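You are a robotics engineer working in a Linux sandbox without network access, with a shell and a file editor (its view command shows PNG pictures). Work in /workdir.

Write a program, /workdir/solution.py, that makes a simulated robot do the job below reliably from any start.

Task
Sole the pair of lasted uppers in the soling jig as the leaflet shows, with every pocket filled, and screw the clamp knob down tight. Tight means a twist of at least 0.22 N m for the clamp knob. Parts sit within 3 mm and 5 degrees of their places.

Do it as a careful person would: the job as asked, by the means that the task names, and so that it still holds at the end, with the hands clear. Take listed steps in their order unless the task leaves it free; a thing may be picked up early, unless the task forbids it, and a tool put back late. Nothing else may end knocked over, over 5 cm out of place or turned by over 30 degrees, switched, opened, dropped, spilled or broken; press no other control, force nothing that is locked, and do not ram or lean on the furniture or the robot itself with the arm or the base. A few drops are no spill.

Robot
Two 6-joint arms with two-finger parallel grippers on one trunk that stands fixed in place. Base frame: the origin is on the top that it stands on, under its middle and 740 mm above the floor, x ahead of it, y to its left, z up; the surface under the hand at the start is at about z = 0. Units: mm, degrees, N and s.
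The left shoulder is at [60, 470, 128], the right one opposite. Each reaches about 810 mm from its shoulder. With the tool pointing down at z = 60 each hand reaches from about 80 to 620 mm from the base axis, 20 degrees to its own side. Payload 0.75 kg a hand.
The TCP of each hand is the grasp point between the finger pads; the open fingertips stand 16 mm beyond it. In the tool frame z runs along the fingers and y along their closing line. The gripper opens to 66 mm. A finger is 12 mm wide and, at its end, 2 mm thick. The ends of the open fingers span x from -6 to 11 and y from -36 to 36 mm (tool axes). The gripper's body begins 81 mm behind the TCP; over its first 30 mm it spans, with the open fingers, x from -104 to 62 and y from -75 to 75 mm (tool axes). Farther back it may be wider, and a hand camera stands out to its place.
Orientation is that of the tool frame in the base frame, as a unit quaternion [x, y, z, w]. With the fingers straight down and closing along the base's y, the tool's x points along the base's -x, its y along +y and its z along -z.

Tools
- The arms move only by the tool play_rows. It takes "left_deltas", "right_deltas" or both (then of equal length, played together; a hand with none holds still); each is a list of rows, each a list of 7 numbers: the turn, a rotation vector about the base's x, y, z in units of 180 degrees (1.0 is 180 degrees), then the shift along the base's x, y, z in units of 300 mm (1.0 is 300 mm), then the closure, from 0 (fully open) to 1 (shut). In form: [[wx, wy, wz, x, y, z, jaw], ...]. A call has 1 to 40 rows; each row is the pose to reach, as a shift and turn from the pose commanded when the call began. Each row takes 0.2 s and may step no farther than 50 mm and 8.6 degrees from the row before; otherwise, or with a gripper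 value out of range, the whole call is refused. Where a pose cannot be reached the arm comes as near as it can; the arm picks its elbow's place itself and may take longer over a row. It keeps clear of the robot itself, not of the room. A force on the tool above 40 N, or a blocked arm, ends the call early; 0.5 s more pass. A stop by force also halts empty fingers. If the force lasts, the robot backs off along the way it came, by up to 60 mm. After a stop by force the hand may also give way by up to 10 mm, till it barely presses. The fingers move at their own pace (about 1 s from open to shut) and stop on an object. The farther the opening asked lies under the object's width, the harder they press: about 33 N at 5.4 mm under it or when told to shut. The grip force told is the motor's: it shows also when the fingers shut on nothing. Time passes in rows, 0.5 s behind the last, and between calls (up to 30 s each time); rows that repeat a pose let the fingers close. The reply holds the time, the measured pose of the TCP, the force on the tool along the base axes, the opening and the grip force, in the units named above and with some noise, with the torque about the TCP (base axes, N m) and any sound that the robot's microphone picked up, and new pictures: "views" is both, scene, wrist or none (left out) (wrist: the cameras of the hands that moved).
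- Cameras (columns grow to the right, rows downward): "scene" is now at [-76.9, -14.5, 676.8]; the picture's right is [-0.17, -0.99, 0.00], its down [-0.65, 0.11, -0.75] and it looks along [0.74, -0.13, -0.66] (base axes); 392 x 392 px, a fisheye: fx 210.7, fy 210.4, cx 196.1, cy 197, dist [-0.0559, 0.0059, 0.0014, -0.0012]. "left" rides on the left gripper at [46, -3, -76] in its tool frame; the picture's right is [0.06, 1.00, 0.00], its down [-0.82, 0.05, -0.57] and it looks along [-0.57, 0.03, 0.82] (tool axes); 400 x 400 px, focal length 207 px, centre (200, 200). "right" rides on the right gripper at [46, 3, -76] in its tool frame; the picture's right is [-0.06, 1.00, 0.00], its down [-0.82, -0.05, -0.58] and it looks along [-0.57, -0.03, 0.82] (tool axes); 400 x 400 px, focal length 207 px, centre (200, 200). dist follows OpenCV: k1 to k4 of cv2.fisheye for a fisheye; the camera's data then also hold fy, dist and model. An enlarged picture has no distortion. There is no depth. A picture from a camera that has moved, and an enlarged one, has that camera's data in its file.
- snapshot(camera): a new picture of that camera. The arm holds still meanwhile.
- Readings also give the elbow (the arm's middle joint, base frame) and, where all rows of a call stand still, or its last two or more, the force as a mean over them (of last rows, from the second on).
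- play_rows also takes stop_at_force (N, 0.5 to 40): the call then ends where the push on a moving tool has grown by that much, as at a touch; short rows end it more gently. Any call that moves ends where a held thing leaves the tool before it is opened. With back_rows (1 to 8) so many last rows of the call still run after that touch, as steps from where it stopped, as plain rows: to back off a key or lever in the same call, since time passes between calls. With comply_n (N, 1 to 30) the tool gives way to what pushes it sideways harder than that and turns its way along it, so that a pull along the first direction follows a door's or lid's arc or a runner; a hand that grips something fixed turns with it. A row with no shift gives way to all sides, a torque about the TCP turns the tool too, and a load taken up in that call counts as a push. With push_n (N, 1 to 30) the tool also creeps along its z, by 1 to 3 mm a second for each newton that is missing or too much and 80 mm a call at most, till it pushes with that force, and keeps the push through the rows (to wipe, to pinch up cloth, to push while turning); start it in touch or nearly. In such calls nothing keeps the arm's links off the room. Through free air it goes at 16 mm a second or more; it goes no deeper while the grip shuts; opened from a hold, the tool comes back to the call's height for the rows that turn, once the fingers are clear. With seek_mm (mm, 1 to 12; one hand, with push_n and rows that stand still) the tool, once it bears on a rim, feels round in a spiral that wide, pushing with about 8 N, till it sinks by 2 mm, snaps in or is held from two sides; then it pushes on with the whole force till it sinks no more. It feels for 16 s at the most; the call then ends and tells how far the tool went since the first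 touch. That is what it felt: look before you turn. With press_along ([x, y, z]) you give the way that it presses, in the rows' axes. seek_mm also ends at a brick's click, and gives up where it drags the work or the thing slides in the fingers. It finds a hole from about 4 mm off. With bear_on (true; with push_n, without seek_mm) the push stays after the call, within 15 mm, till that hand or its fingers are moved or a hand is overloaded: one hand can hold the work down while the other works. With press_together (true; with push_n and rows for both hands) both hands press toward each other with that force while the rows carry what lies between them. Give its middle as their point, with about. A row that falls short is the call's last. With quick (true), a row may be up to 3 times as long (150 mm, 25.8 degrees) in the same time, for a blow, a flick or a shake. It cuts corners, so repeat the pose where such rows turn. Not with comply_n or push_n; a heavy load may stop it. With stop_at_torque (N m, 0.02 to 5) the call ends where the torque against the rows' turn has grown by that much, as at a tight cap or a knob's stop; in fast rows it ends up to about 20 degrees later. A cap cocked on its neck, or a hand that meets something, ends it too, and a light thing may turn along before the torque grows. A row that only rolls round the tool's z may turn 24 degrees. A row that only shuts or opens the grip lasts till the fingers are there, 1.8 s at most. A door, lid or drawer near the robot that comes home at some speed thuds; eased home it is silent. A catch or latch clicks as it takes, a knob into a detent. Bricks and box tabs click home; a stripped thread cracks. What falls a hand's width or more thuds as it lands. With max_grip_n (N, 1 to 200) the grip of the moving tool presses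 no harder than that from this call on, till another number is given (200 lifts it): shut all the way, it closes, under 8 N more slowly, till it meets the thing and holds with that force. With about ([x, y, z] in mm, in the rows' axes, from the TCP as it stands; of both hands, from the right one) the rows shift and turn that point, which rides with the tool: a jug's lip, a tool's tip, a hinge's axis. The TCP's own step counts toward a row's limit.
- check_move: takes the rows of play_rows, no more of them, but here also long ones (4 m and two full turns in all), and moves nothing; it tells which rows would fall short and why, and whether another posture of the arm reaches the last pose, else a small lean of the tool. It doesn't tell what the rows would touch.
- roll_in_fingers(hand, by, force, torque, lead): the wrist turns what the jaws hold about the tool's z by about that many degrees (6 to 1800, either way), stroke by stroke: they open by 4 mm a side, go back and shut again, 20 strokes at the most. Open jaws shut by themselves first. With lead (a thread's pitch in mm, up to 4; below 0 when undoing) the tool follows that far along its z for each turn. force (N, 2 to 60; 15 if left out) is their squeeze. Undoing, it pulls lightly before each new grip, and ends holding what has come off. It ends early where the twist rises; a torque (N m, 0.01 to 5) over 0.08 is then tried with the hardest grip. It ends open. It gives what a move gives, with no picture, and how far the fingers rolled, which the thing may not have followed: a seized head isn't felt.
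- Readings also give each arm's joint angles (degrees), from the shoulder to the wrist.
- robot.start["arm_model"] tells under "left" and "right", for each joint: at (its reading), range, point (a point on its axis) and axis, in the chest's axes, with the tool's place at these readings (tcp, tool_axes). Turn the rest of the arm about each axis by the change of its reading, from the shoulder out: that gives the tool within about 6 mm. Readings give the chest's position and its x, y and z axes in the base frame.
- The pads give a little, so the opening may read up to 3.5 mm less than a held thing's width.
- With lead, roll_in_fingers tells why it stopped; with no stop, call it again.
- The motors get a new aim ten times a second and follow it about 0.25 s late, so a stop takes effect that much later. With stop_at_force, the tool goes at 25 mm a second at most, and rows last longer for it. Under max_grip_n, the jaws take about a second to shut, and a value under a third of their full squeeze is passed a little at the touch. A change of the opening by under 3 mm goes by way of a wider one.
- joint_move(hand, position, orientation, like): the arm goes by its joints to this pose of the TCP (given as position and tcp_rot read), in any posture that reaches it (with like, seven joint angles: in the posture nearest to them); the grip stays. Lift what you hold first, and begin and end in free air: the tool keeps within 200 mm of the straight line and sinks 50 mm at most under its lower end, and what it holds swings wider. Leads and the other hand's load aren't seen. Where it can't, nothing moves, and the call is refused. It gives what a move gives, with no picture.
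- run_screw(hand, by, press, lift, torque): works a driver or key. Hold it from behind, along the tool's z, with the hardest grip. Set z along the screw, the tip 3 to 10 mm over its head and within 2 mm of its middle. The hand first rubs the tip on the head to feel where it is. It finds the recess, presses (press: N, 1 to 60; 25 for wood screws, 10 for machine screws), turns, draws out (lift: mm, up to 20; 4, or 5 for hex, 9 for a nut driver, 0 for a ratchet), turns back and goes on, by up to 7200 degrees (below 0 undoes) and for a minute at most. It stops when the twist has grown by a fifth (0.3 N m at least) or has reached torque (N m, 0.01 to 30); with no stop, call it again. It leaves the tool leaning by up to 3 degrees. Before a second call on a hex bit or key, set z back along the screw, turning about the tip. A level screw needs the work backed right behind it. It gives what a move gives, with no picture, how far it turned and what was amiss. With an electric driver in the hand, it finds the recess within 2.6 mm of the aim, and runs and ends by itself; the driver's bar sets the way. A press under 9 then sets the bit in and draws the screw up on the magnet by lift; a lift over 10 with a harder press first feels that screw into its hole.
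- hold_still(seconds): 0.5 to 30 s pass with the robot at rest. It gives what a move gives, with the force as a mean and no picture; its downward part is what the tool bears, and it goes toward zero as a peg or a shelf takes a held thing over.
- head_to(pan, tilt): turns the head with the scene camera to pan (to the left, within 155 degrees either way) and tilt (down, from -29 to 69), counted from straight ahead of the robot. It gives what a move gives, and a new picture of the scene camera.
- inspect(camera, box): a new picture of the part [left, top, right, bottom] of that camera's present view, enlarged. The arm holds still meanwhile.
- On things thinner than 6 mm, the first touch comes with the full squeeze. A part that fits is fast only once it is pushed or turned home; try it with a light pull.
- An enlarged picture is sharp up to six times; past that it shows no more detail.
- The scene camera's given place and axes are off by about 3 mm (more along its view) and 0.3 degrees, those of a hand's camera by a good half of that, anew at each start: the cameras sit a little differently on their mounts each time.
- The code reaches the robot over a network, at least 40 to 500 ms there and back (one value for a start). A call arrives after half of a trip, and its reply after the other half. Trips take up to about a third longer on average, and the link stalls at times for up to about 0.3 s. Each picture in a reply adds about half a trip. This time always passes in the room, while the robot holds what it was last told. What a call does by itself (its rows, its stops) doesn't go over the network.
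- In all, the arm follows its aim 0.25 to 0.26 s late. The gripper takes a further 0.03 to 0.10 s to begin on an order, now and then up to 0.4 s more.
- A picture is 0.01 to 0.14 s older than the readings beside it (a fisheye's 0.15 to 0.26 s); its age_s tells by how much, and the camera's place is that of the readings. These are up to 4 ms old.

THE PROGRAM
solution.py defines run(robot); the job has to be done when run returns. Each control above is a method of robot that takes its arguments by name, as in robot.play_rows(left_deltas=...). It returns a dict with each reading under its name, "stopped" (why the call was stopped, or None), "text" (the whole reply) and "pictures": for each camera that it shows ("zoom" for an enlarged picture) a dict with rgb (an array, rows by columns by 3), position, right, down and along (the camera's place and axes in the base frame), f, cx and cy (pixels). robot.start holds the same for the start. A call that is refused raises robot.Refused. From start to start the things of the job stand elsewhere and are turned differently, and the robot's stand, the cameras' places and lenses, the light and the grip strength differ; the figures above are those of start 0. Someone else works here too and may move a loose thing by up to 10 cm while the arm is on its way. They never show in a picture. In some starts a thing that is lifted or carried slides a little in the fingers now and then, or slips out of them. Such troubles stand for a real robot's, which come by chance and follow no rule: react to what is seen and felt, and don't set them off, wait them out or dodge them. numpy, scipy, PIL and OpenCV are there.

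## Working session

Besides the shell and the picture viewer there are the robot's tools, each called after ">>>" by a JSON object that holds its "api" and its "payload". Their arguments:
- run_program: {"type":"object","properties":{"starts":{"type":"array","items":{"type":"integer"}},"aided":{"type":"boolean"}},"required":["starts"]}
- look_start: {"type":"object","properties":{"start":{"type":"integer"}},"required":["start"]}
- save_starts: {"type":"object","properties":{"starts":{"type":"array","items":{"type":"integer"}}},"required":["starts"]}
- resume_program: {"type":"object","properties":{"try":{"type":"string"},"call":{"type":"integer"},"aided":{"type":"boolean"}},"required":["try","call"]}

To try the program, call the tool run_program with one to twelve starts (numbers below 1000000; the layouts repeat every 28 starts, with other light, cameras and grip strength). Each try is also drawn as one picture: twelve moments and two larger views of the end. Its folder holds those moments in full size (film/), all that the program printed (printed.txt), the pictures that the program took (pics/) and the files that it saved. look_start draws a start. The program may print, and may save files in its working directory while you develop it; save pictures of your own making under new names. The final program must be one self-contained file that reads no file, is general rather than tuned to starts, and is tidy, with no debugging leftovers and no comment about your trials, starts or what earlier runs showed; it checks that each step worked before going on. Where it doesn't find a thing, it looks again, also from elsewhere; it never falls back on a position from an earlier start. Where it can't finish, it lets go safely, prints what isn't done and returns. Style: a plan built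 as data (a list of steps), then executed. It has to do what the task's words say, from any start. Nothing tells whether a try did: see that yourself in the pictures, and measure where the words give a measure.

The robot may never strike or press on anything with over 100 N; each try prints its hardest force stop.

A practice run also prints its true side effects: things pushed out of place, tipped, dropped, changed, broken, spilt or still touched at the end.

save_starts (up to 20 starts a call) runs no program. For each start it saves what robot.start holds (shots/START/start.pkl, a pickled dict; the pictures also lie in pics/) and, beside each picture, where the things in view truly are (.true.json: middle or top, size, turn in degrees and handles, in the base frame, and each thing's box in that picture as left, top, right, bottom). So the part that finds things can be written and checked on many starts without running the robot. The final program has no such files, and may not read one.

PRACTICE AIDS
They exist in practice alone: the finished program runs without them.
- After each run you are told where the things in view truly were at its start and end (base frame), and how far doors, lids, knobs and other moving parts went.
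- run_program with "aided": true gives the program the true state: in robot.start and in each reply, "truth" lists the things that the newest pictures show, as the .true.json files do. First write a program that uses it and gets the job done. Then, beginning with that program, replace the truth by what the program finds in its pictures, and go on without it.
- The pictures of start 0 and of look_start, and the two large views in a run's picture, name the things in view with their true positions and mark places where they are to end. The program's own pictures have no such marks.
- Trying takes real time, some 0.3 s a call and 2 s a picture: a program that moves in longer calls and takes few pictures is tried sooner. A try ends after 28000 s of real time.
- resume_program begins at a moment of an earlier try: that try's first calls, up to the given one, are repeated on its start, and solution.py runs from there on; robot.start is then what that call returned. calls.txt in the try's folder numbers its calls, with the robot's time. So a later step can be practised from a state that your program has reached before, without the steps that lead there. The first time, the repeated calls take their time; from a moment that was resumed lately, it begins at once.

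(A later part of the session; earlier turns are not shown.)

```bash
cd /workdir && cat src/c_arm.py
```

```text
# ---------------------------------------------------------------- the arms

SIDES = {'left': 1, 'right': -1}
DOWN = turn('y', 180)
FULL_GAP = 66.0
CAMERA_MOUNT = {'left': twist([46.78, -2.82, -75.81, -28.09, -26.41, 83.66]),
                'right': twist([46.60, 2.91, -76.05, -26.84, -28.53, 90.24])}


class Trouble(Exception):
    """A step did not go as it should."""


class Arm:
    """One arm: its kinematics, the estimate of its errors, and moves that make up for joint friction."""

    UPPER_ARM, BEND, FOREARM, HAND = 305.85, 11.23, 300.0, 199.8
    SAG = np.array([0.0, 0.175, 0.13, 0.6, 0.4, 0.0])
    FRICTION = np.array([0.11, 1.12, 0.25, 0.14, 0.15, 0.17])
    ERROR_SPREAD = [1.5, 1.0, 1.0, 4.0, 4.0, 4.0, 9.0, 5.0, 5.0, 0.5, 0.5, 0.3, 0.06, 0.06, 0.4, 0.4]
    MOUNT_SPREAD = [1.2, 1.2, 3.0, 0.2, 0.2, 0.2]
    DRIFT_SPREAD = [0.4, 0.4, 0.4, 0.08, 0.08, 0.08]

    def __init__(self, robot, side, belief):
        self.robot, self.side, self.belief = robot, side, belief
        model = robot.start['arm_model'][side]
        self.shoulder = np.array(model['point'][1]) + np.round(robot.start['chest position'])
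        self.sense = np.array([-1, 1, 1, -1, 1, -1.0]) if model['axis'][0][2] < 0 else np.ones(6)
        self.limits = np.array(model['range'])[[0, 1, 3, 4, 5, 6]]
        self.groups = [side + ' errors', side + ' drift', side + ' mount']
        for group, spread in zip(self.groups, (self.ERROR_SPREAD, self.DRIFT_SPREAD, self.MOUNT_SPREAD)):
            belief.reset(group, spread)
        self.heading, self.bias = np.zeros(6), np.zeros(6)
        self.closure, self.synced = 0.0, False
        self.read(robot.start)
        self.aim = self.last_look = self.joints
        self.told_mount = inv(self.forward(self.joints)) @ View(robot.start['pictures'][side]).given

    # kinematics

    def frames(self, joints):
        """The elbow, the wrist and the tool, without errors."""
        q = joints * self.sense
        waist = pose(self.shoulder) @ turn('z', q[0])
        elbow = waist @ turn('y', q[1] + self.BEND) @ shift(z=self.UPPER_ARM)
        wrist = elbow @ turn('y', q[2] - self.BEND) @ shift(z=self.FOREARM) @ turn('z', q[3])
        return elbow, wrist, wrist @ turn('y', q[4]) @ turn('z', q[5]) @ shift(z=self.HAND)

    def forward(self, joints):
        return self.frames(joints)[2]

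    def inverse(self, T):
        wrist = T[:3, 3] - T[:3, 2] * self.HAND - self.shoulder
        far, a, b = norm(wrist), self.UPPER_ARM, self.FOREARM
        if not 60 < far < a + b - 0.5:
            return None
        waist = np.degrees(np.arctan2(wrist[1], wrist[0]))
        slope = np.degrees(np.arctan2(norm(wrist[:2]), wrist[2]))
        upper = slope - np.degrees(np.arccos((a * a + far * far - b * b) / (2 * a * far)))
        fore = slope + np.degrees(np.arccos((b * b + far * far - a * a) / (2 * b * far)))
        M = (turn('z', waist) @ turn('y', fore)).T[:3, :3] @ T[:3, :3]
        hand = np.degrees([np.arctan2(M[1, 2], M[0, 2]), np.arccos(np.clip(M[2, 2], -1, 1)), np.arctan2(M[2, 1], -M[2, 0])])
        return np.r_[waist, upper - self.BEND, fore - upper + self.BEND, hand] * self.sense

    def gravity(self, joints):
        """Roughly the torque (N m) that the arm's weight puts on each joint."""
        elbow, wrist, tool = self.frames(joints)
        e, w = elbow[:3, 3], wrist[:3, 3]
        hand = w + 80 * tool[:3, 2]
        levers = [0.52 * (e - self.shoulder) + 0.7 * ((e + w) / 2 - self.shoulder) + 0.9 * (hand - self.shoulder),
                  0.35 * (w - e) + 0.9 * (hand - e), 0.9 * (hand - w), 0.9 * (hand - w)]
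        axes = [elbow[:3, 1], elbow[:3, 1], wrist[:3, 2], wrist[:3, 1]]
        torques = [9.81e-3 * (lever[0] * axis[1] - lever[1] * axis[0]) for lever, axis in zip(levers, axes)]
        return np.r_[0, torques, 0] * self.sense

    def _errors(self, joints, values):
        errors = values[self.groups[0]]
        offsets = errors[:6] + np.r_[0, errors[12:], 0] * self.gravity(joints)
        return offsets, pose(self.shoulder) @ twist(errors[6:12]) @ pose(-self.shoulder), twist(values[self.groups[1]])

    def pose(self, values=None, joints=None):
        """Where the tool truly is, as far as known."""
        joints = self.joints if joints is None else joints
        offsets, base, drift = self._errors(joints, values or self.belief)
        return base @ self.forward(joints + offsets) @ drift

    def mount(self, values=None):
        return CAMERA_MOUNT[self.side] @ twist((values or self.belief)[self.groups[2]])

    def solve(self, T):
        """The joint readings that truly put the tool at T, or None."""
        _, base, drift = self._errors(self.joints, self.belief)
        joints = self.inverse(inv(base) @ T @ inv(drift))
        return None if joints is None else joints - self._errors(joints, self.belief)[0]

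    def slack(self, joints):
        """How many degrees these joints keep from their limits and from a straight elbow or wrist."""
        if joints is None:
            return -99.0
        inside = np.minimum(joints - self.limits[:, 0], self.limits[:, 1] - joints).min()
        return min(inside - 4, joints[2] - self.BEND - 10, joints[4] - 10, 100 - abs(joints[3]))

    # readings

    def read(self, reply):
        side = self.side
        joints = np.array(reply[side + '_joint angles'])[[0, 1, 3, 4, 5, 6]]
        told = pose(reply[side + '_position'], Rotation.from_quat(reply[side + '_tcp_rot']).as_matrix())
        weights = 1 / np.array([0.12, 0.12, 0.12, 0.1, 0.1, 0.1])
        miss = [untwist(inv(told) @ self.forward(joints + step)) * weights for step in np.vstack([np.zeros(6), np.eye(6) * 0.1])]
        J = (np.array(miss[1:]) - miss[0]).T / 0.1
        self.joints = joints - np.linalg.solve(J.T @ J + np.eye(6) / 0.05 ** 2, J.T @ miss[0])
        self.gap, self.grip = reply[side + '_finger_gap'], reply[side + '_finger_force']
        self.force = np.array(reply.get(side + '_mean force', reply[side + '_wrist_force']))
        self.twist = -np.dot(reply[side + '_torque'], told[:3, 2])
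        self.reply = reply

    # moves

    def _aims(self, path):
        """What to command so that the joints follow this path in spite of sag and friction."""
        before, aims = self.joints, []
        for joints in path:
            moving = np.abs(joints - before) > 0.12
            self.heading = np.where(moving, np.sign(joints - before), self.heading)
            before = np.where(moving, joints, before)
            aims.append(joints - self._lag(joints))
        return aims

    def _lag(self, joints):
        return self.SAG * self.gravity(joints) - self.FRICTION * self.heading + self.bias

    def _rows(self, aims):
        """Poses along these joint aims, close enough together for rows."""
        poses, before = [], self.aim
        for aim in aims:
            step = untwist(inv(self.forward(before)) @ self.forward(aim))
            count = int(max(norm(step[:3]) / 45, norm(step[3:]) / 8)) + 1
            poses += [before + (aim - before) * (k + 1) / count for k in range(count)]
            before = aim
        return poses

    def send(self, aims, **options):
        """Play joint aims as rows."""
        aims = self._rows(aims)
        for first in range(0, len(aims), 40):
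            chunk, start = aims[first:first + 40], self.forward(self.aim)
            rows = []
            for T in map(self.forward, chunk):
                rows.append([*(untwist(T @ inv(start))[3:] / 180), *((T[:3, 3] - start[:3, 3]) / 300), self.closure])
            self.read(self.robot.play_rows(**{self.side + '_deltas': np.array(rows).tolist()}, **options))
            self.aim = chunk[-1]
            if self.reply['stopped']:
                self.aim, self.synced = self.joints, False
                raise Trouble('the move was stopped: ' + str(self.reply['stopped']))

    def follow(self, path, learn=True, **options):
        """Go through these joint readings."""
        self.send(self._aims(path), **options)
        if learn:
            self.bias += np.clip(0.5 * (self.joints - self.aim - self._lag(self.joints)), -0.3, 0.3)

    def jump(self, joints):
        """Go by the joints, in free air; this also makes the commanded pose known."""
        aim = self._aims([joints])[0]
        T = self.forward(aim)
        like = np.insert(aim, 2, 0.0).tolist()
        self.read(self.robot.joint_move(hand=self.side, position=T[:3, 3].tolist(), like=like,
                                        orientation=Rotation.from_matrix(T[:3, :3]).as_quat().tolist()))
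        self.aim, self.synced = aim, True

    def line(self, goal, step=25.0, start=None):
        """The joints along the straight way to a true pose."""
        start = self.pose() if start is None else start
        way, spin = goal[:3, 3] - start[:3, 3], untwist(goal @ inv(start))[3:]
        count = int(max(norm(way) / step, norm(spin) / 6)) + 1
        shares = np.arange(1, count + 1) / count
        path = [self.solve(pose(start[:3, 3] + s * way, (twist([0, 0, 0, *(s * spin)]) @ start)[:3, :3])) for s in shares]
        if min(map(self.slack, path)) < -4:
            raise Trouble('the pose is out of reach')
        return path

    def go(self, goal, step=25.0, **options):
        self.follow(self.line(goal, step), **options)

    def settle(self, goal, across=0.6, upright=1.5, tries=6):
        """Creep toward a true pose till the tool is that near to it."""
        for _ in range(tries):
            miss = self.pose()[:3, 3] - goal[:3, 3]
            if norm(miss[:2]) <= across and abs(miss[2]) <= upright:
                break
            self.go(goal, 4.0)

    def wiggle_in(self, above, inside, home, radius, push):
        """Sink from above to home while the waist and the wrist sway the tool in small circles, widest till inside.

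        Then press down by so many mm of command, and ease off again.
        """
        lead, sinking, rest = self.line(above, 3.0), self.line(inside, 1.1 / radius, above), self.line(home, 1.5, inside)
        aims = np.array(self._aims(lead + sinking + rest + rest[-1:]))
        here = self.forward(sinking[0])[:2, 3]
        J = np.array([self.forward(sinking[0] + step)[:2, 3] - here for step in 0.1 * np.eye(6)]).T / 0.1
        free_joints = np.diag([1, 0, 0, 0.3, 1, 0])
        sway = free_joints @ J.T @ inv(J @ free_joints @ J.T)
        for k in range(len(sinking) + len(rest) - 1):
            size, phase = min(1.0, (k + 1) / 4) if k < len(sinking) else 0.5, k * 2 * np.pi / 6
            aims[len(lead) + k] += size * (radius * sway @ [np.cos(phase), np.sin(phase)] + np.eye(6)[5] * 0.8 * np.sin(0.7 * phase))
        inward = 0.26 * unit(self.shoulder[:2] - home[:2, 3])
        down = self.solve(shift(*inward, -1) @ home) - rest[-1]
        self.send([*aims, *(aims[-1] + down * push * share for share in (0.5, 1, 1, 1, 0.5, 0) if push)])

    def roll(self, degrees, pace, **options):
        """Turn the last joint alone, clockwise as seen along the tool."""
        count = int(abs(degrees) / pace + 0.99)
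        self.send([self.aim + np.eye(6)[5] * self.sense * degrees * (k + 1) / count for k in range(count)], **options)

    def set_gap(self, gap):
        self.closure = float(np.clip(1 - gap / FULL_GAP, 0, 1))
        self.send([self.aim])

    # pictures

    def view(self):
        """A picture of the hand's camera."""
        view = View(self.robot.snapshot(camera=self.side)['pictures'][self.side])
        joints = self.inverse(view.given @ inv(self.told_mount))
        if joints is not None and np.abs(wrap(joints - self.joints)).max() < 1:
            self.joints = self.joints + wrap(joints - self.joints)
        self.belief.fade(self.groups[1], np.exp(-norm(self.joints - self.last_look) / 40), self.DRIFT_SPREAD)
        self.last_look = self.joints
        return view

    def camera(self, values=None):
        return self.pose(values) @ self.mount(values)
```

```bash
cd /workdir && cat src/d_shapes.py
```

```text
# ---------------------------------------------------------------- the hand, the jig and the parts

def look_of(*rgb):
    """The colour weighting that is blind to every shade of this colour, and rises toward grey."""
    colour = unit(np.array(rgb, float))
    look = 1 - colour.sum() * colour
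    return tuple(look / np.abs(look).max())


def tint_of(*rgb):
    """The colour weighting that is blind to every grey, and rises away from this colour."""
    look = np.mean(rgb) - np.array(rgb, float)
    return tuple(look / np.abs(look).max())


DARK, BRIGHT = (1 / 3, 1 / 3, 1 / 3), (-1 / 3, -1 / 3, -1 / 3)
BLUE, TEAL, GREEN, MAGENTA = (50, 95, 190), (50, 185, 145), (50, 145, 70), (165, 82, 115)
YELLOW, ORANGE, RED, PINK = (215, 180, 45), (230, 125, 40), (185, 52, 42), (215, 135, 130)

FINGERTIP = np.array([[8.4, 0.0, 17.7], [-1.3, 0.0, 16.3]])
FINGER_EDGE = np.array([[14.04, 14.82, -12], [8.41, 0.48, 17.67], [-1.23, -0.07, 16.27], [-21.52, 5.53, -40]])
FINGER_BLADE = np.vstack([FINGERTIP, FINGERTIP + [0, 2, 0], [[-26, 6, -52], [-26, 26, -52], [18, 4, -37], [18, 24, -37]]])
FINGER_ROOT = np.array([[x, y, z] for x, z in ((18, -37), (27, -43), (29, -54), (18, -80), (-26, -52), (-22, -80))
                        for y in (4.5, 27)])
FINGERS = {side: Shape(2.0).line((FINGER_EDGE * [1, side, 1])[::side], DARK, closed=False)
           .solid(np.maximum(FINGER_BLADE, [-99, 2.9, -99]) * [1, side, 1]).solid(FINGER_ROOT * [1, side, 1]) for side in (-1, 1)}
FINGER_SKIN = np.vstack([skin(FINGER_BLADE, 2.5), skin(FINGER_ROOT, 6)])
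BODY_SKIN = np.vstack([skin(prism(outline, low, high), 7) for outline, low, high in (
    (rectangle(46, 152), -105, -71), (rectangle(42, 24, 43), -100, -63),
    (rectangle(84, 46, -63), -140, -90), (circle(38, 8), -235, -105))])


def hand_points(gap):
    """Points on the hand, in the tool frame."""
    finger = FINGER_SKIN + [0, gap / 2, 0]
    return np.vstack([finger, finger * [1, -1, 1], BODY_SKIN])


Grip = namedtuple('Grip', 'x y yaw width tips cost')
Colour = namedtuple('Colour', 'hue saturation brightness relief', defaults=[0])


class Kind:
    """One sort of thing, in its own frame with z = 0 at its underside.

    shapes: what the cameras see of it.  blocks: (outline, height), the room that it takes.
    grips: where the fingertips may close on it.  turns: the turns about z that leave it the same.
    colour and patch: the tint, relative to the table's, and the (outline, height) that it is found by.
    """

    def __init__(self, name, shapes, blocks, grips=(), turns=(0,), colour=None, patch=None):
        self.name, self.shapes, self.blocks, self.grips, self.turns = name, shapes, blocks, grips, turns
        self.colour, self.patch = colour, patch or blocks[0]
        self.middle = np.r_[(self.patch[0].min(0) + self.patch[0].max(0)) / 2, 0]
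        self.height = max(height for _, height in blocks)
        self.skin = skin(prism(blocks[0][0], 0, 3), 7) if grips else None


ANY_TURN, HALF_TURN = tuple(range(0, 360, 15)), (0, 180)

PLATE_TOP = 12.0
STUD_X, STUD_RADIUS, STUD_TOP = -41.4, 3.8, 151.7
HEEL_ARC = np.array([[-59.6, 86.0], [-66.8, 83.5], [-75.2, 78.0], [-80.9, 69.5], [-82.0, 62.2],
                     [-80.8, 54.8], [-76.1, 47.2], [-67.9, 41.4], [-59.8, 38.2]])
TOE_ARC = np.array([[58.6, 26.8], [68.4, 29.1], [77.0, 33.8], [83.0, 40.3], [86.2, 47.8], [86.7, 55.4],
                    [85.9, 62.2], [82.3, 69.7], [75.5, 77.0], [69.1, 81.3], [61.2, 85.4]])
LETTERS = {'left': [[10.9, 69.5], [-10.7, 69.4], [-11.1, 53.2], [-7.3, 53.4], [-7.3, 65.1], [10.9, 65.1]],
           'right': [[9.2, -54.2], [-9.0, -54.1], [-9.3, -57.9], [-2.1, -57.9], [-2.7, -62.8], [-9.0, -66.8], [-10.5, -72.5],
                     [-2.0, -66.5], [1.0, -69.5], [4.6, -70.3], [7.8, -68.7], [9.6, -64.5]]}
LEFT_SOLE = np.array([
    [-77.0, -6.7], [-73.0, -11.8], [-66.3, -16.5], [-54.7, -19.9], [-43.0, -22.2], [-30.2, -23.6], [-16.4, -25.1],
    [-2.4, -26.6], [11.6, -28.0], [25.6, -29.2], [38.9, -30.0], [48.6, -30.1], [58.8, -29.0], [66.8, -26.0],
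    [72.9, -21.9], [76.7, -17.0], [78.5, -11.6], [78.7, -5.1], [77.1, 1.5], [73.0, 7.4], [65.2, 13.6], [54.2, 19.2],
    [42.6, 23.4], [30.7, 26.8], [20.5, 28.1], [11.2, 27.8], [-1.9, 26.5], [-15.8, 25.0], [-29.6, 23.5], [-42.0, 22.0],
    [-53.2, 19.7], [-64.9, 16.7], [-72.7, 11.8], [-76.7, 6.9], [-78.3, 2.2], [-78.3, -1.9]])
SOLE_WIDTHS = ((-25, 48.5), (-12, 50.9), (0, 53.3), (12, 55.7))
OUTSOLE_FLOOR, MIDSOLE_BED, POCKET_DEPTH = 3.0, 17.0, 10.0
ROUND_POCKETS, LIGHT_POCKET, SHANK_POCKET = ((-53.1, -0.1), (40.15, 7.95), (40.15, -13.95)), (-27.45, -0.1), (5.0, -0.1)
NECK, NECK_TOP, CAP_SEAT = (-43.7, -1.05), 81.7, 75.0
UPPER_LINES = ([[-16.7, 17.3, 44.4], [-13.4, 13.2, 49.2], [-9.0, 7.8, 54.7], [-7.2, -0.2, 57.0],
                [-8.4, -8.4, 55.2], [-11.8, -13.3, 51.1], [-15.4, -17.9, 46.8]],
               [[-1.1, -18.4, 41.7], [2.4, -13.7, 45.6], [5.0, -8.3, 48.9], [5.9, -0.3, 50.4],
                [4.7, 7.4, 48.6], [0.3, 15.8, 43.0], [-4.1, 18.1, 39.6]],
               [[50.1, -25.1, 11.6], [61.6, -21.5, 13.8], [68.8, -15.8, 14.7], [71.1, -8.6, 14.6],
                [69.6, -0.7, 14.0], [63.2, 5.8, 14.5], [52.6, 13.0, 13.1]])
BAR_SEAT, THREAD_START = 125.0, 144.0


def jig_kind():
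    arcs, plate, stud = Shape(), Shape(-1.0), Shape()
    outline = rectangle(207.7, 248.1)
    blocks = [(outline, PLATE_TOP), (circle(STUD_RADIUS + 1, 12, STUD_X), STUD_TOP + 2)]
    for middle in (HEEL_ARC, TOE_ARC, mirrored(HEEL_ARC), mirrored(TOE_ARC)):
        along = unit(np.gradient(middle, axis=0))
        out = np.c_[along[:, 1], -along[:, 0]]
        blocks.append((np.vstack([middle + 4.2 * out, (middle - 4.2 * out)[::-1]]), PLATE_TOP + 6))
        for k in range(len(middle) - 1):
            m, n = middle[k:k + 2], out[k:k + 2]
            arcs.piece(np.vstack([prism(m + 4.16 * n, PLATE_TOP, PLATE_TOP + 5.86), prism(m - 4.16 * n, PLATE_TOP, PLATE_TOP + 4.16),
                                  at_height(m - 2.46 * n, PLATE_TOP + 5.86)]), look_of(*BLUE), group='arcs')
    plate.line(at_height(outline, PLATE_TOP), DARK, True, 0.5).solid(prism(outline, -5, PLATE_TOP))
    for x, y in rectangle(188, 228):
        plate.piece(prism(circle(4.83, 6, x, y), PLATE_TOP, PLATE_TOP + 1.5), DARK)
    for letter in LETTERS.values():
        plate.line(at_height(letter, PLATE_TOP), DARK)
    rod = prism(circle(STUD_RADIUS, 16, STUD_X), PLATE_TOP, STUD_TOP)
    return Kind('jig', [arcs, plate, stud.piece(rod, DARK, True).solid(rod)], blocks)


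def leaflet_kind(lean=0.53):
    """The leaflet leans back from its lower edge, whose middle is its origin."""
    corners = np.array([[262 * lean, 210, 264], [0, 210, 2], [0, -210, 2], [262 * lean, -210, 264]])
    sheet = Shape().line(corners, BRIGHT, closed=False).solid(np.vstack([corners, corners + [20, 0, 0]]))
    steps = [(rectangle(196 - z * lean, 424, 97 + z * lean / 2), z + 10) for z in range(0, 260, 10)]
    return Kind('leaflet', [sheet], steps)


def sided(side, points):
    return np.array(points, float) if side == 'left' else mirrored(points)


def sole_grips(extra, tips, rim, floor):
    """Across the whole sole or, where there is no room beside it, on its rim."""
    across = [Grip(x, 0, yaw, width + extra, tips, abs(x) / 25) for x, width in SOLE_WIDTHS for yaw in HALF_TURN]
    edge = (dict(SOLE_WIDTHS)[0] + extra - rim) / 2
    return across + [Grip(0, sign * edge, yaw + 5.5 * sign, rim, floor + 0.8, 9) for sign in (-1, 1) for yaw in HALF_TURN]


def sole_edge(side, margin, z):
    return at_height(sided(side, grown(LEFT_SOLE, margin)), z)


def outsole_kind(side):
    outline, inner = (sole_edge(side, margin, 0)[:, :2] for margin in (1.4, -1.58))
    letter = np.array(LETTERS[side])
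    letter = 0.47 * (letter - (letter.min(0) + letter.max(0)) / 2) - [2.3, 0.4]
    shape = Shape(0.5).piece(np.vstack([sole_edge(side, 2.0, 3.0), sole_edge(side, 1.38, 8.6)]), look_of(*MAGENTA), weight=0.6)
    shape.piece(np.vstack([sole_edge(side, 1.38, 3.0), sole_edge(side, 1.3, 8.9)]), tint_of(*MAGENTA), weight=0.6)
    shape.line(at_height(inner, 7.0), DARK, weight=0.3).line(at_height(letter, 3.95), BRIGHT, weight=2).solid(prism(outline, -1.5, 7))
    return Kind(side + ' outsole', [shape], [(outline, OUTSOLE_FLOOR), (band(outline, inner), 9)], sole_grips(2.8, 2.5, 2.9, OUTSOLE_FLOOR),
                colour=Colour(28, 0.22, (-1.6, 0.2)), patch=(outline, 6))


def midsole_kind(side):
    outline, inner = (sole_edge(side, margin, 0)[:, :2] for margin in (0.9, -2.66))
    shape = Shape(-0.3)
    for pocket in [circle(9.5, 20, *centre) for centre in ROUND_POCKETS] + [rectangle(18.9, 26.8, *LIGHT_POCKET),
                                                                            rectangle(35.0, 15.3, *SHANK_POCKET)]:
        shape.line(at_height(sided(side, pocket), 17.3), DARK)
    shape.line(at_height(inner, 21.2), DARK, weight=0.3).line(sole_edge(side, -0.5, 23.9), BRIGHT, weight=0.4)
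    shape.solid(prism(outline, -1, MIDSOLE_BED - 2.5))
    return Kind(side + ' midsole', [shape], [(outline, MIDSOLE_BED), (band(outline, inner), 23)], sole_grips(2.6, 13, 3.5, MIDSOLE_BED),
                colour=Colour(None, 0.3, (-0.9, 2.0), 0.04), patch=(outline, 18))


def upper_kind(side):
    centre = np.multiply(NECK, [1, SIDES[side]])
    base, neck = sided(side, grown(LEFT_SOLE, -4)), oval(38.8, 18.6, 2.71) + centre
    peg = np.vstack([prism(neck, 50, NECK_TOP - 1.5), at_height(grown(neck, -1.5), NECK_TOP)])
    ring, angle = oval(49.9, 25.3, 2.28, -1.0, 16) + centre, np.arange(16) * np.pi / 8
    rise = 55.2 + 1.8 * np.cos(angle) + 5.4 * np.cos(2 * angle) - 0.4 * np.cos(3 * angle)
    collar = np.vstack([np.c_[grown(ring, 3.1 * c), rise + 3.1 * s] for c, s in circle(1.0, 12)[[-2, -1, 0, 1, 2, 3]]])
    *strap, toe = (sided(side, line) for line in UPPER_LINES)
    bulk = np.vstack([prism(base, 1, 10), toe, collar, *strap, [[-73, 0, 30], [-62, 14, 30], [-62, -14, 30]]])
    top = Shape(1).piece(peg, look_of(*TEAL), group='neck').piece(np.c_[grown(ring, -2.3), rise], tint_of(*TEAL), group='neck', weight=0.3).solid(peg)
    body = Shape(1).piece(collar, tint_of(*PINK), weight=0.5).line(toe, DARK, closed=False).solid(bulk - [0, 0, 4])
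    body.piece(prism(base, 1, 8), DARK, True, 'body', 0.5).piece(bulk, DARK, group='body', weight=0)
    for edge in strap:
        body.line(edge, BRIGHT, closed=False)
    blocks = [(base, 24), (oval(120, 48, 3, -16), 42), (oval(84, 38, 3, -34), 58), (grown(ring, 3), 64), (neck, NECK_TOP)]
    return Kind('lasted ' + side + ' upper', [top, body], blocks, [Grip(*centre, yaw, 18.5, 67, 0) for yaw in HALF_TURN],
                colour=Colour(-173, 0.5, (-1.6, 0.4)), patch=(grown(neck, 3), 75))


def block_kind(name, outline, height, bevel, rgb, colour, turns, tips, hole=0.0):
    """A part that is one bevelled prism, held across its middle."""
    body = bevelled(outline, height, bevel)
    shape = Shape(0.3).piece(body, look_of(*rgb) if rgb else DARK).solid(body)
    if rgb:
        shape.line(at_height(grown(outline, -bevel / 4), height - bevel / 2), tint_of(*rgb), weight=0.5)
    if hole:
        shape.line(at_height(circle(hole), height - 0.5), DARK)
    length, width = np.ptp(outline, axis=0)
    grips = [Grip(0, 0, 0, width, tips, 0)]
    if turns == HALF_TURN and length < 40:
        grips.append(Grip(0, 0, 90, length, tips, 0))
    return Kind(name, [shape], [(outline, height)], grips, turns, colour)


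JIG, LEAFLET = jig_kind(), leaflet_kind()
OUTSOLE, MIDSOLE, UPPER = ({side: make(side) for side in SIDES} for make in (outsole_kind, midsole_kind, upper_kind))
SHANK = block_kind('arch shank', rectangle(33.8, 13.9), 10, 0.45, BLUE, Colour(124, 0.45, (-2, 0.3)), HALF_TURN, 4.5)
LIGHT = block_kind('heel light', rectangle(17.8, 25.7), 10, 0.7, GREEN, Colour(-143, 0.35, (-2, 0.3)), HALF_TURN, 4.5)
PAD = block_kind('cushion pad', circle(8.93), 10, 1.0, ORANGE, Colour(-57, 0.45, (-1.5, 0.4)), ANY_TURN, 4.5)
CAP = block_kind('press cap', oval(48.6, 28.3, 2.67), 18, 1.0, RED, Colour(-5, 0.5, (-2, 0.2)), HALF_TURN, 5)
BAR = block_kind('press bar', rectangle(155.5, 27.6), 12, 0.3, YELLOW, Colour(-84, 0.55, (-1.2, 0.6)), HALF_TURN, 2.5, 4.7)
KNOB = block_kind('clamp knob', circle(18), 18, 1.0, None, Colour(None, 0.4, (-4, -0.55)), ANY_TURN, 5, 4.4)
```

```bash
cd /workdir && cat src/e_scene.py src/f_plan.py
```

```text
# ---------------------------------------------------------------- where things are

class Thing:
    """Something in the scene. It rides on its parent (an arm or another thing), or lies on the table."""

    def __init__(self, belief, name, kind):
        self.belief, self.name, self.kind = belief, name, kind
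        self.parent, self.known, self.done, self.width = None, False, False, 0.0

    def put(self, T, spread, parent=None, pivot=np.eye(4)):
        """Take it to be at T in its parent's frame, give or take the spread about the pivot."""
        self.parent, self.known, self.before, self.after = parent, True, T @ pivot, inv(pivot)
        self.belief.reset(self.name, spread)

    def local(self, values=None):
        return self.before @ twist((values or self.belief)[self.name]) @ self.after

    def pose(self, values=None):
        return self.local(values) if self.parent is None else self.parent.pose(values) @ self.local(values)

    def lineage(self):
        return [self] + (self.parent.lineage() if isinstance(self.parent, Thing) else [])

    def loosen(self, spread):
        self.belief.loosen(self.name, spread)


def lying(across, yaw):
    """The spread of something that lies flat."""
    return [across, across, 0.1, 0.05, 0.05, yaw]


def free(along, about):
    return [along] * 3 + [about] * 3


class Ground:
    """The height of everything on the table, and the same widened by several margins."""

    CORNER, SIZE = np.array([-200, -850]), np.array([1100, 1700])
    MARGINS = (0, 1, 2, 3, 4, 6, 8, 11, 15)

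    def __init__(self, blocks):
        level = np.zeros(self.SIZE, np.uint8)
        for outline, height in sorted(blocks, key=lambda block: block[1]):
            corners = np.round((outline - self.CORNER)[:, ::-1] * 8).astype(np.int32)
            cv2.fillPoly(level, [corners], int(np.clip(height, 0, 255)), shift=3)
        levels = [level]
        for step in np.diff(self.MARGINS):
            shape = cv2.MORPH_RECT if len(levels) == 2 else cv2.MORPH_ELLIPSE
            levels.append(cv2.dilate(levels[-1], cv2.getStructuringElement(shape, (2 * step + 1,) * 2)))
        self.levels = np.dstack(levels)

    def room(self, points):
        """The widest margin that all these points keep; -1 if one of them strikes something."""
        i, j = np.clip(np.round(points[:, :2] - self.CORNER).astype(int), 0, self.SIZE - 1).T
        clear = np.all(self.levels[i, j] <= np.minimum(points[:, 2:], 254), 0).sum()
        return self.MARGINS[clear - 1] if clear else -1


class Overhead:
    """Pictures from one place, laid on the table's plane, in tints relative to the table's own."""

    STEP, CORNER, SIZE = 2.0, np.array([-60, -680]), (440, 680)

    def __init__(self, views, cameras, screens):
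        self.eye = cameras[0][:3, 3]
        points = at_height(self.CORNER + self.STEP * np.indices(self.SIZE).reshape(2, -1).T, 0)
        rgb, inside = np.zeros((*self.SIZE, 3), np.float32), np.zeros(self.SIZE)
        for view, camera in zip(views, cameras):
            pixels = view.pixels(carry(inv(camera), points)).reshape(*self.SIZE, 2)
            depth = np.minimum(pixels, view.size - 1 - pixels).min(2)
            better = depth > inside
            rgb[better], inside[better] = view.colours(pixels)[better], depth[better]
        valid = (inside > 0).astype(np.uint8)
        for points in screens:
            cv2.fillConvexPoly(valid, cv2.convexHull(self.cells(points)[:, ::-1].astype(np.int32)), 0)
        table = np.median(rgb[valid > 0], 0)
        tint = np.log((np.where(valid[..., None], rgb, table) + 8) / (table + 8))
        red, blue = tint[..., 0] - tint[..., 1], tint[..., 2] - tint[..., 1]
        self.hue, self.saturation = np.degrees(np.arctan2(blue, red)), np.hypot(red, blue)
        level = tint.mean(2)
        around = cv2.medianBlur(np.clip(128 + 100 * level, 0, 255).astype(np.uint8), 61) / 100 - 1.28
        self.brightness = level - np.clip(around, -0.3, 0.3)
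        slope = np.hypot(*np.gradient(cv2.GaussianBlur(level, (0, 0), 0.8)))
        self.relief = cv2.erode(cv2.dilate(slope, np.ones((7, 7))), np.ones((13, 13)))

    def cells(self, points):
        """Where points in the room show in the grid."""
        below = self.eye[:2] + (points[:, :2] - self.eye[:2]) * self.eye[2] / np.maximum(self.eye[2] - points[:, 2:], 20)
        return (below - self.CORNER) / self.STEP

    def places(self, kind, count):
        """The likeliest (x, y, yaw) for the patch of a kind's colour."""
        colour, (outline, height) = kind.colour, kind.patch
        mask = (self.brightness > colour.brightness[0]) & (self.brightness < colour.brightness[1]) & (self.relief >= colour.relief)
        if colour.hue is None:
            mask &= self.saturation < colour.saturation
        else:
            mask &= (self.saturation > colour.saturation) & (np.abs(wrap(self.hue - colour.hue)) < 20)
        nearer = 1 - height / self.eye[2]
        outline = (outline - kind.middle[:2]) / nearer / self.STEP
        half = int(norm(outline).max()) + 9
        yaws = [0] if kind.turns == ANY_TURN else range(0, 180, 12)
        answers = []
        for yaw in yaws:
            inner = np.zeros((2 * half + 1,) * 2, np.float32)
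            cv2.fillPoly(inner, [np.round(outline @ turn('z', -yaw)[:2, :2] + half)[:, ::-1].astype(np.int32)], 1)
            ring = cv2.dilate(inner, np.ones((15, 15))) - cv2.dilate(inner, np.ones((7, 7)))
            answers.append(cv2.filter2D(mask.astype(np.float32), -1, inner / inner.sum() - ring / ring.sum()))
        best, which = np.max(answers, 0), np.argmax(answers, 0)
        found = []
        while len(found) < count and best.max() > 0.12:
            i, j = np.unravel_index(best.argmax(), best.shape)
            xy = self.eye[:2] + (self.CORNER + self.STEP * np.array([i, j]) - self.eye[:2]) * nearer
            if abs(xy[1]) < np.interp(xy[0], [0, 60, 150, 220], [380, 380, 540, 640]) and norm(xy) > 55:
                found.append((*xy, yaws[which[i, j]]))
            cv2.circle(best, (int(j), int(i)), int(0.8 * (half - 9)) + 5, 0, -1)
        return found


def fisheye_pixels(picture, points):
    lens = np.array([[picture['f'], 0, picture['cx']], [0, picture['fy'], picture['cy']], [0, 0, 1.0]])
    seen = carry(inv(View(picture).given), points)[None]
    return cv2.fisheye.projectPoints(seen, np.zeros(3), np.zeros(3), lens, np.array(picture['dist'], float))[0][0]


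def in_sight(view, camera, thing):
    seen = carry(inv(camera) @ thing.pose(), thing.kind.shapes[0].points)
    pixels = view.pixels(seen)
    return np.any((seen[:, 2] > 20) & np.all((pixels > -30) & (pixels < view.size + 30), 1))


class Scene:
    """The jig, the leaflet and the parts, as the cameras find them."""

    WALL = 320.0

    def __init__(self, robot, belief, kinds):
        self.robot, self.belief = robot, belief
        self.jig, self.leaflet = Thing(belief, 'jig', JIG), Thing(belief, 'leaflet', LEAFLET)
        self.parts = [Thing(belief, f'{kind.name} {number}', kind) for number, kind in enumerate(kinds)]
        belief.reset('head', [3, 3, 4, 0.3, 0.3, 0.3])

    def things(self):
        return [thing for thing in [self.jig, self.leaflet] + self.parts if thing.known]

    def loose(self, kind=None):
        return [part for part in self.parts if not part.done and kind in (None, part.kind)]

    def ground(self, without=None):
        blocks = [(circle(52), 20), (circle(36), 255), (rectangle(400, 1700, self.jig.pose()[0, 3] + self.WALL + 200), 255)]
        for y in (-470, 470):
            blocks += [(circle(116, 16, 60, y), 22), (circle(80, 16, 60, y), 170)]
        for thing in self.things():
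            if thing is not without:
                T = thing.pose()
                blocks += [(carry(T, at_height(outline, 0))[:, :2], T[2, 3] + height + 0.3) for outline, height in thing.kind.blocks]
        return Ground(blocks)

    # from the head

    def tiles(self):
        """Enlarged pictures of the whole table."""
        picture = self.robot.head_to(pan=0, tilt=60)['pictures']['scene']
        views = []
        for x in (170, 520):
            for y in (-370, 0, 370):
                corners = fisheye_pixels(picture, at_height(rectangle(370, 390, x, y), 0))
                middle, half = (corners.min(0) + corners.max(0)) / 2, np.ptp(corners, axis=0).max() / 2
                box = [int(v) for v in (*(middle - half), *(middle + half))]
                views.append(View(self.robot.inspect(camera='scene', box=box)['pictures']['zoom']))
        return views

    @staticmethod
    def head_camera(view, values):
        return view.given @ twist(values['head'])

    def match(self, kind, views, camera_of, start, spread, search=0, reaches=(6, 3, 2)):
        """Lay a kind on the edges near a flat pose: the pose found, and the fit."""
        backs = [inv(camera_of(view, self.belief)) for view in views]

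        def layout_of(x):
            T = start @ flat(x[0], x[1], 0, x[2])
            return [(view, shape, back @ T, True) for view, back in zip(views, backs) for shape in kind.shapes]

        x, information = np.zeros(3), prior(spread)
        if search:
            x, _ = coarse_fit(layout_of, x, information + prior(1e3, 1e3, 0.1), search)
        fit = Fit(layout_of, x, information, reaches)
        return start @ flat(fit.x[0], fit.x[1], 0, fit.x[2]), fit

    def settle_in(self, thing, T, views, camera_of, groups):
        """Enter a thing that was found at T into the belief."""
        thing.put(T, lying(20, 10))
        self.belief.accept(self.belief.fit(groups + [thing.name], lambda values: [
            (view, shape, inv(camera_of(view, values)) @ thing.pose(values), True)
            for view in views for shape in thing.kind.shapes], (2,)))
        thing.loosen(lying(0.6, 0.2 if thing is self.jig else 1.5))

    def find_fixtures(self, views):
        def best(thing, views, starts, spread, search):
            found = [self.match(thing.kind, views, self.head_camera, start, spread, search, (10, 5, 3, 2)) for start in starts]
            T, fit = max(found, key=lambda pair: np.dot(pair[1].scores, pair[1].counts))
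            if fit.merit < 0.45:
                raise Trouble(f'the {thing.name} was not found')
            self.settle_in(thing, T, views, self.head_camera, [])

        best(self.jig, views[4:5], [flat(370, 0, 0, yaw) for yaw in range(-12, 13, 4)], [80, 80, 8], 120)
        behind = [self.jig.pose() @ shift(x, y) for x in (130, 142, 160) for y in range(-120, 121, 15)]
        best(self.leaflet, views[3:], behind, [30, 60, 4], 0)

    def find_parts(self, views, camera_of, groups, wanted):
        """Look for these parts on the table, the tall ones first; those that are not seen become unknown."""
        cameras = [camera_of(view, self.belief) for view in views]
        for part in wanted:
            part.known = False
        for batch in ([part for part in wanted if (part.kind.height > 50) == tall] for tall in (True, False)):
            screens = [carry(thing.pose(), np.vstack([shape.points for shape in thing.kind.shapes]))
                       for thing in self.things() if thing is not self.jig]
            overhead, sightings = Overhead(views, cameras, screens), []
            for kind in {part.kind.name: part.kind for part in batch}.values():
                for x, y, yaw in overhead.places(kind, sum(part.kind.colour == kind.colour for part in batch) + 2):
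                    sightings.append((*self.sighting(kind, x, y, yaw, views, cameras, camera_of), kind))
            for score, T, view, kind in sorted(sightings, key=lambda sighting: -sighting[0]):
                taken = [carry(part.pose(), part.kind.middle) for part in self.parts if part.known]
                missing = [part for part in batch if part.kind is kind and not part.known]
                if score > 0.5 and missing and all(norm(carry(T, kind.middle) - other) > 12 for other in taken):
                    self.settle_in(missing[0], T, [view], camera_of, groups)

    def sighting(self, kind, x, y, yaw, views, cameras, camera_of):
        """How well a kind fits round a patch of its colour, its pose there, and the view that shows it."""
        centred = [np.abs(view.pixels(carry(inv(camera), [[x, y, kind.patch[1]]]))[0] - view.size / 2).max()
                   for view, camera in zip(views, cameras)]
        view = views[np.argmin(centred)]
        back = shift(*-kind.middle)
        extra = range(0, 360, 24) if kind.height > 50 else {1: HALF_TURN, 2: (0, 45, 90, 135)}.get(len(kind.turns), (0,))
        found = [self.match(kind, [view], camera_of, flat(x, y, 0, yaw + e) @ back, [8, 8, 12], 10) for e in extra]
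        T, _ = max(found, key=lambda pair: pair[1].merit)
        found += [self.match(kind, [view], camera_of, T @ offset, [8, 8, 12])
                  for offset in (shift(), shift(x=-4), shift(x=4), shift(y=-3), shift(y=3))]
        T, fit = max(found, key=lambda pair: pair[1].merit)
        return fit.merit, T, view

    # from a hand

    def look(self, arm, view, focus, search=0, guesses=({},), reaches=(8, 4, 2), near=130):
        """Fit the things in focus, their neighbours and the fingers to a picture of the hand's camera.

        The fit has a score and a count of edge samples for each thing.
        """
        camera = arm.camera()
        others = [thing for thing in self.things() if thing not in focus and in_sight(view, camera, thing)]
        centre = arm.pose()[:2, 3]
        tracked = focus + [thing for thing in others if thing is self.jig or
                           thing is not self.leaflet and norm(thing.pose()[:2, 3] - centre) < near]
        covers = [thing for thing in others if thing not in tracked]
        fingers = [(FINGERS[side], shift(y=side * arm.gap / 2)) for side in (-1, 1)]

        def layout_from(values):
            back, hand = inv(arm.camera(values)), inv(arm.mount(values))
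            return ([(view, shape, T, thing in tracked) for thing in tracked + covers
                     for T in [back @ thing.pose(values)] for shape in thing.kind.shapes]
                    + [(view, shape, hand @ T, False) for shape, T in fingers])

        names = list(dict.fromkeys(member.name for thing in tracked for member in thing.lineage()))
        fit = self.belief.fit(arm.groups + names, layout_from, reaches, search, guesses)
        owners = np.array([number for number, thing in enumerate(tracked) for _ in thing.kind.shapes])
        counts, hits = (np.bincount(owners, weights) for weights in (fit.counts, np.multiply(fit.counts, fit.scores)))
        fit.count, fit.score = dict(zip(tracked, counts)), dict(zip(tracked, hits / np.maximum(counts, 1)))
        return fit


# ---------------------------------------------------------------- choosing grips and ways

Grasp = namedtuple('Grasp', 'tool width cost')
Choice = namedtuple('Choice', 'cost arm grasp pick_turn place_turn')
LEANS = (0, -6, 6, -12, 12, -20, 20, -28, 28)


def grasps(kind):
    """The tool poses, in a kind's own frame, that it can be held with."""
    result = []
    for grip in kind.grips:
        for lean in LEANS:
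            R = turn('z', grip.yaw) @ DOWN @ turn('y', lean)
            tips = carry(R, FINGERTIP)
            middle = [*tips.mean(0)[:2], tips[:, 2].min()]
            tool = shift(grip.x, grip.y, grip.tips) @ shift(*np.negative(middle)) @ R
            result.append(Grasp(tool, grip.width, grip.cost + (lean / 15) ** 2))
    return result


def station_cost(arm, ground, points, T, rise):
    """How awkward it is for the tool to come down to T from that much higher."""
    slack = arm.slack(arm.solve(T))
    if slack < 0:
        return np.inf
    room = ground.room(carry(T, points))
    if room < 0:
        return np.inf
    slack = min(slack, arm.slack(arm.solve(shift(z=rise) @ T)))
    return 12 / (1 + room) + 20 / (4 + slack) if slack >= 0 else np.inf


def stations(arm, ground, kind, T, rise, chosen=None):
    """For each grasp of a part at T: its least cost over the part's turns, and that turn."""
    result = []
    for grasp in chosen or grasps(kind):
        points = hand_points(grasp.width + 5)
        result.append(min((station_cost(arm, ground, points, T @ turn('z', t) @ grasp.tool, rise), t) for t in kind.turns))
    return result


def best_choice(arm, kind, picks, places, chosen=None):
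    return min((Choice(grasp.cost + pick[0] + place[0], arm, grasp, pick[1], place[1])
                for grasp, pick, place in zip(chosen or grasps(kind), picks, places)), key=lambda choice: choice.cost)


def cheapest(kind, costs, count=4):
    """The few grasps that suit a station best, with their entries."""
    pairs = sorted(zip(grasps(kind), costs), key=lambda pair: pair[0].cost + pair[1][0])[:count]
    return [grasp for grasp, _ in pairs], [entry for _, entry in pairs]


def free_spots(ground, kind, near):
    """Some poses near a point at which a part can lie on the table with room all round."""
    grid = sorted(((x, y) for x in range(110, 440, 30) for y in range(-420, 421, 30)), key=lambda p: norm(np.subtract(p, near)))
    yaws = [0] if kind.turns == ANY_TURN else range(0, 360 // len(kind.turns), 45)
    margin = skin(prism(grown(kind.blocks[0][0], 6), 1, 3), 6)
    spots = (flat(x, y, 0, yaw) for x, y in grid for yaw in yaws)
    return list(islice((spot for spot in spots if ground.room(carry(spot, margin)) >= 11), 12 * len(yaws)))


def relay(arms, ground, part, picks, places):
    """The best way to move a part to a free spot from which it can be put in its place: (cost, choice, spot)."""
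    kind, best = part.kind, (np.inf, None, None)
    first = min(arms, key=lambda arm: min(picks[arm]))
    second = min(arms, key=lambda arm: min(places[arm]))
    first_grasps, first_picks = cheapest(kind, picks[first])
    second_grasps, second_places = cheapest(kind, places[second])
    for spot in free_spots(ground, kind, (200, (first.shoulder[1] + second.shoulder[1]) * 0.3)):
        choice = best_choice(first, kind, first_picks, stations(first, ground, kind, spot, 30, first_grasps), first_grasps)
        onward = best_choice(second, kind, stations(second, ground, kind, spot, 30, second_grasps), second_places, second_grasps)
        best = min(best, (choice.cost + onward.cost, choice, spot), key=lambda entry: entry[0])
    return best


def raised(arm, T, height, pull=0.0):
    """The joints for the tool at least this high above T, drawn toward the shoulder as far as it takes."""
    toward = np.r_[unit(arm.shoulder[:2] - T[:2, 3]), 0]
    for extra in range(0, 200, 10):
        joints = arm.solve(shift(*(toward * (pull + extra))) @ shift(z=max(0.0, height - T[2, 3])) @ T)
        if arm.slack(joints) >= -2:
            return joints
    return None


def between(arm, a, b):
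    """Evenly spaced joints from a (left out) to b."""
    tools = [arm.forward(a + (b - a) * share) for share in np.linspace(0, 1, 7)]
    steps = np.array([untwist(inv(one) @ other) for one, other in zip(tools, tools[1:])])
    count = int(6 * max(norm(steps[:, :3]).max() / 38, norm(steps[:, 3:]).max() / 7)) + 1
    return [a + (b - a) * (k + 1) / count for k in range(count)]


def route(arm, ground, points, goal):
    """The lowest way to these joints on which the points (tool frame) keep clear of everything."""
    start, end = arm.pose(), arm.pose(joints=goal)
    ends = [carry(T, points[::40]) for T in (start, end)]
    best, lowest = (-np.inf, None), min(start[2, 3], end[2, 3])
    ways = [(height, pull) for height in (0, 90, 120, 150, 180, 215, 250, 300) for pull in (0, 70, 150) if not 0 < height < lowest]
    for height, pull in sorted(ways, key=lambda way: way[0] + way[1]):
        corners = [arm.joints, raised(arm, start, height, pull), raised(arm, end, height, pull), goal]
        if any(corner is None for corner in corners):
            continue
        path = [joints for a, b in zip(corners, corners[1:]) if norm(a - b) > 0.3 for joints in between(arm, a, b) + [b]] or [goal]
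        spare = 0.0
        for a, b in zip([arm.joints] + path, path):
            for share in (0.33, 0.67, 1.0):
                T = arm.pose(joints=a + (b - a) * share)
                away = min(norm(carry(T, points[::40]) - there).max() for there in ends)
                need = np.clip((away - 12) / 4, 0, 15)
                if need:
                    spare = min(spare, ground.room(carry(shift(z=-need) @ T, points)) - min(need, 11))
            if spare <= best[0]:
                break
        if spare > -1:
            return path
        best = max(best, (spare, path), key=lambda entry: entry[0])
    if best[0] < -7:
        raise Trouble('there is no clear way')
    return best[1]
```

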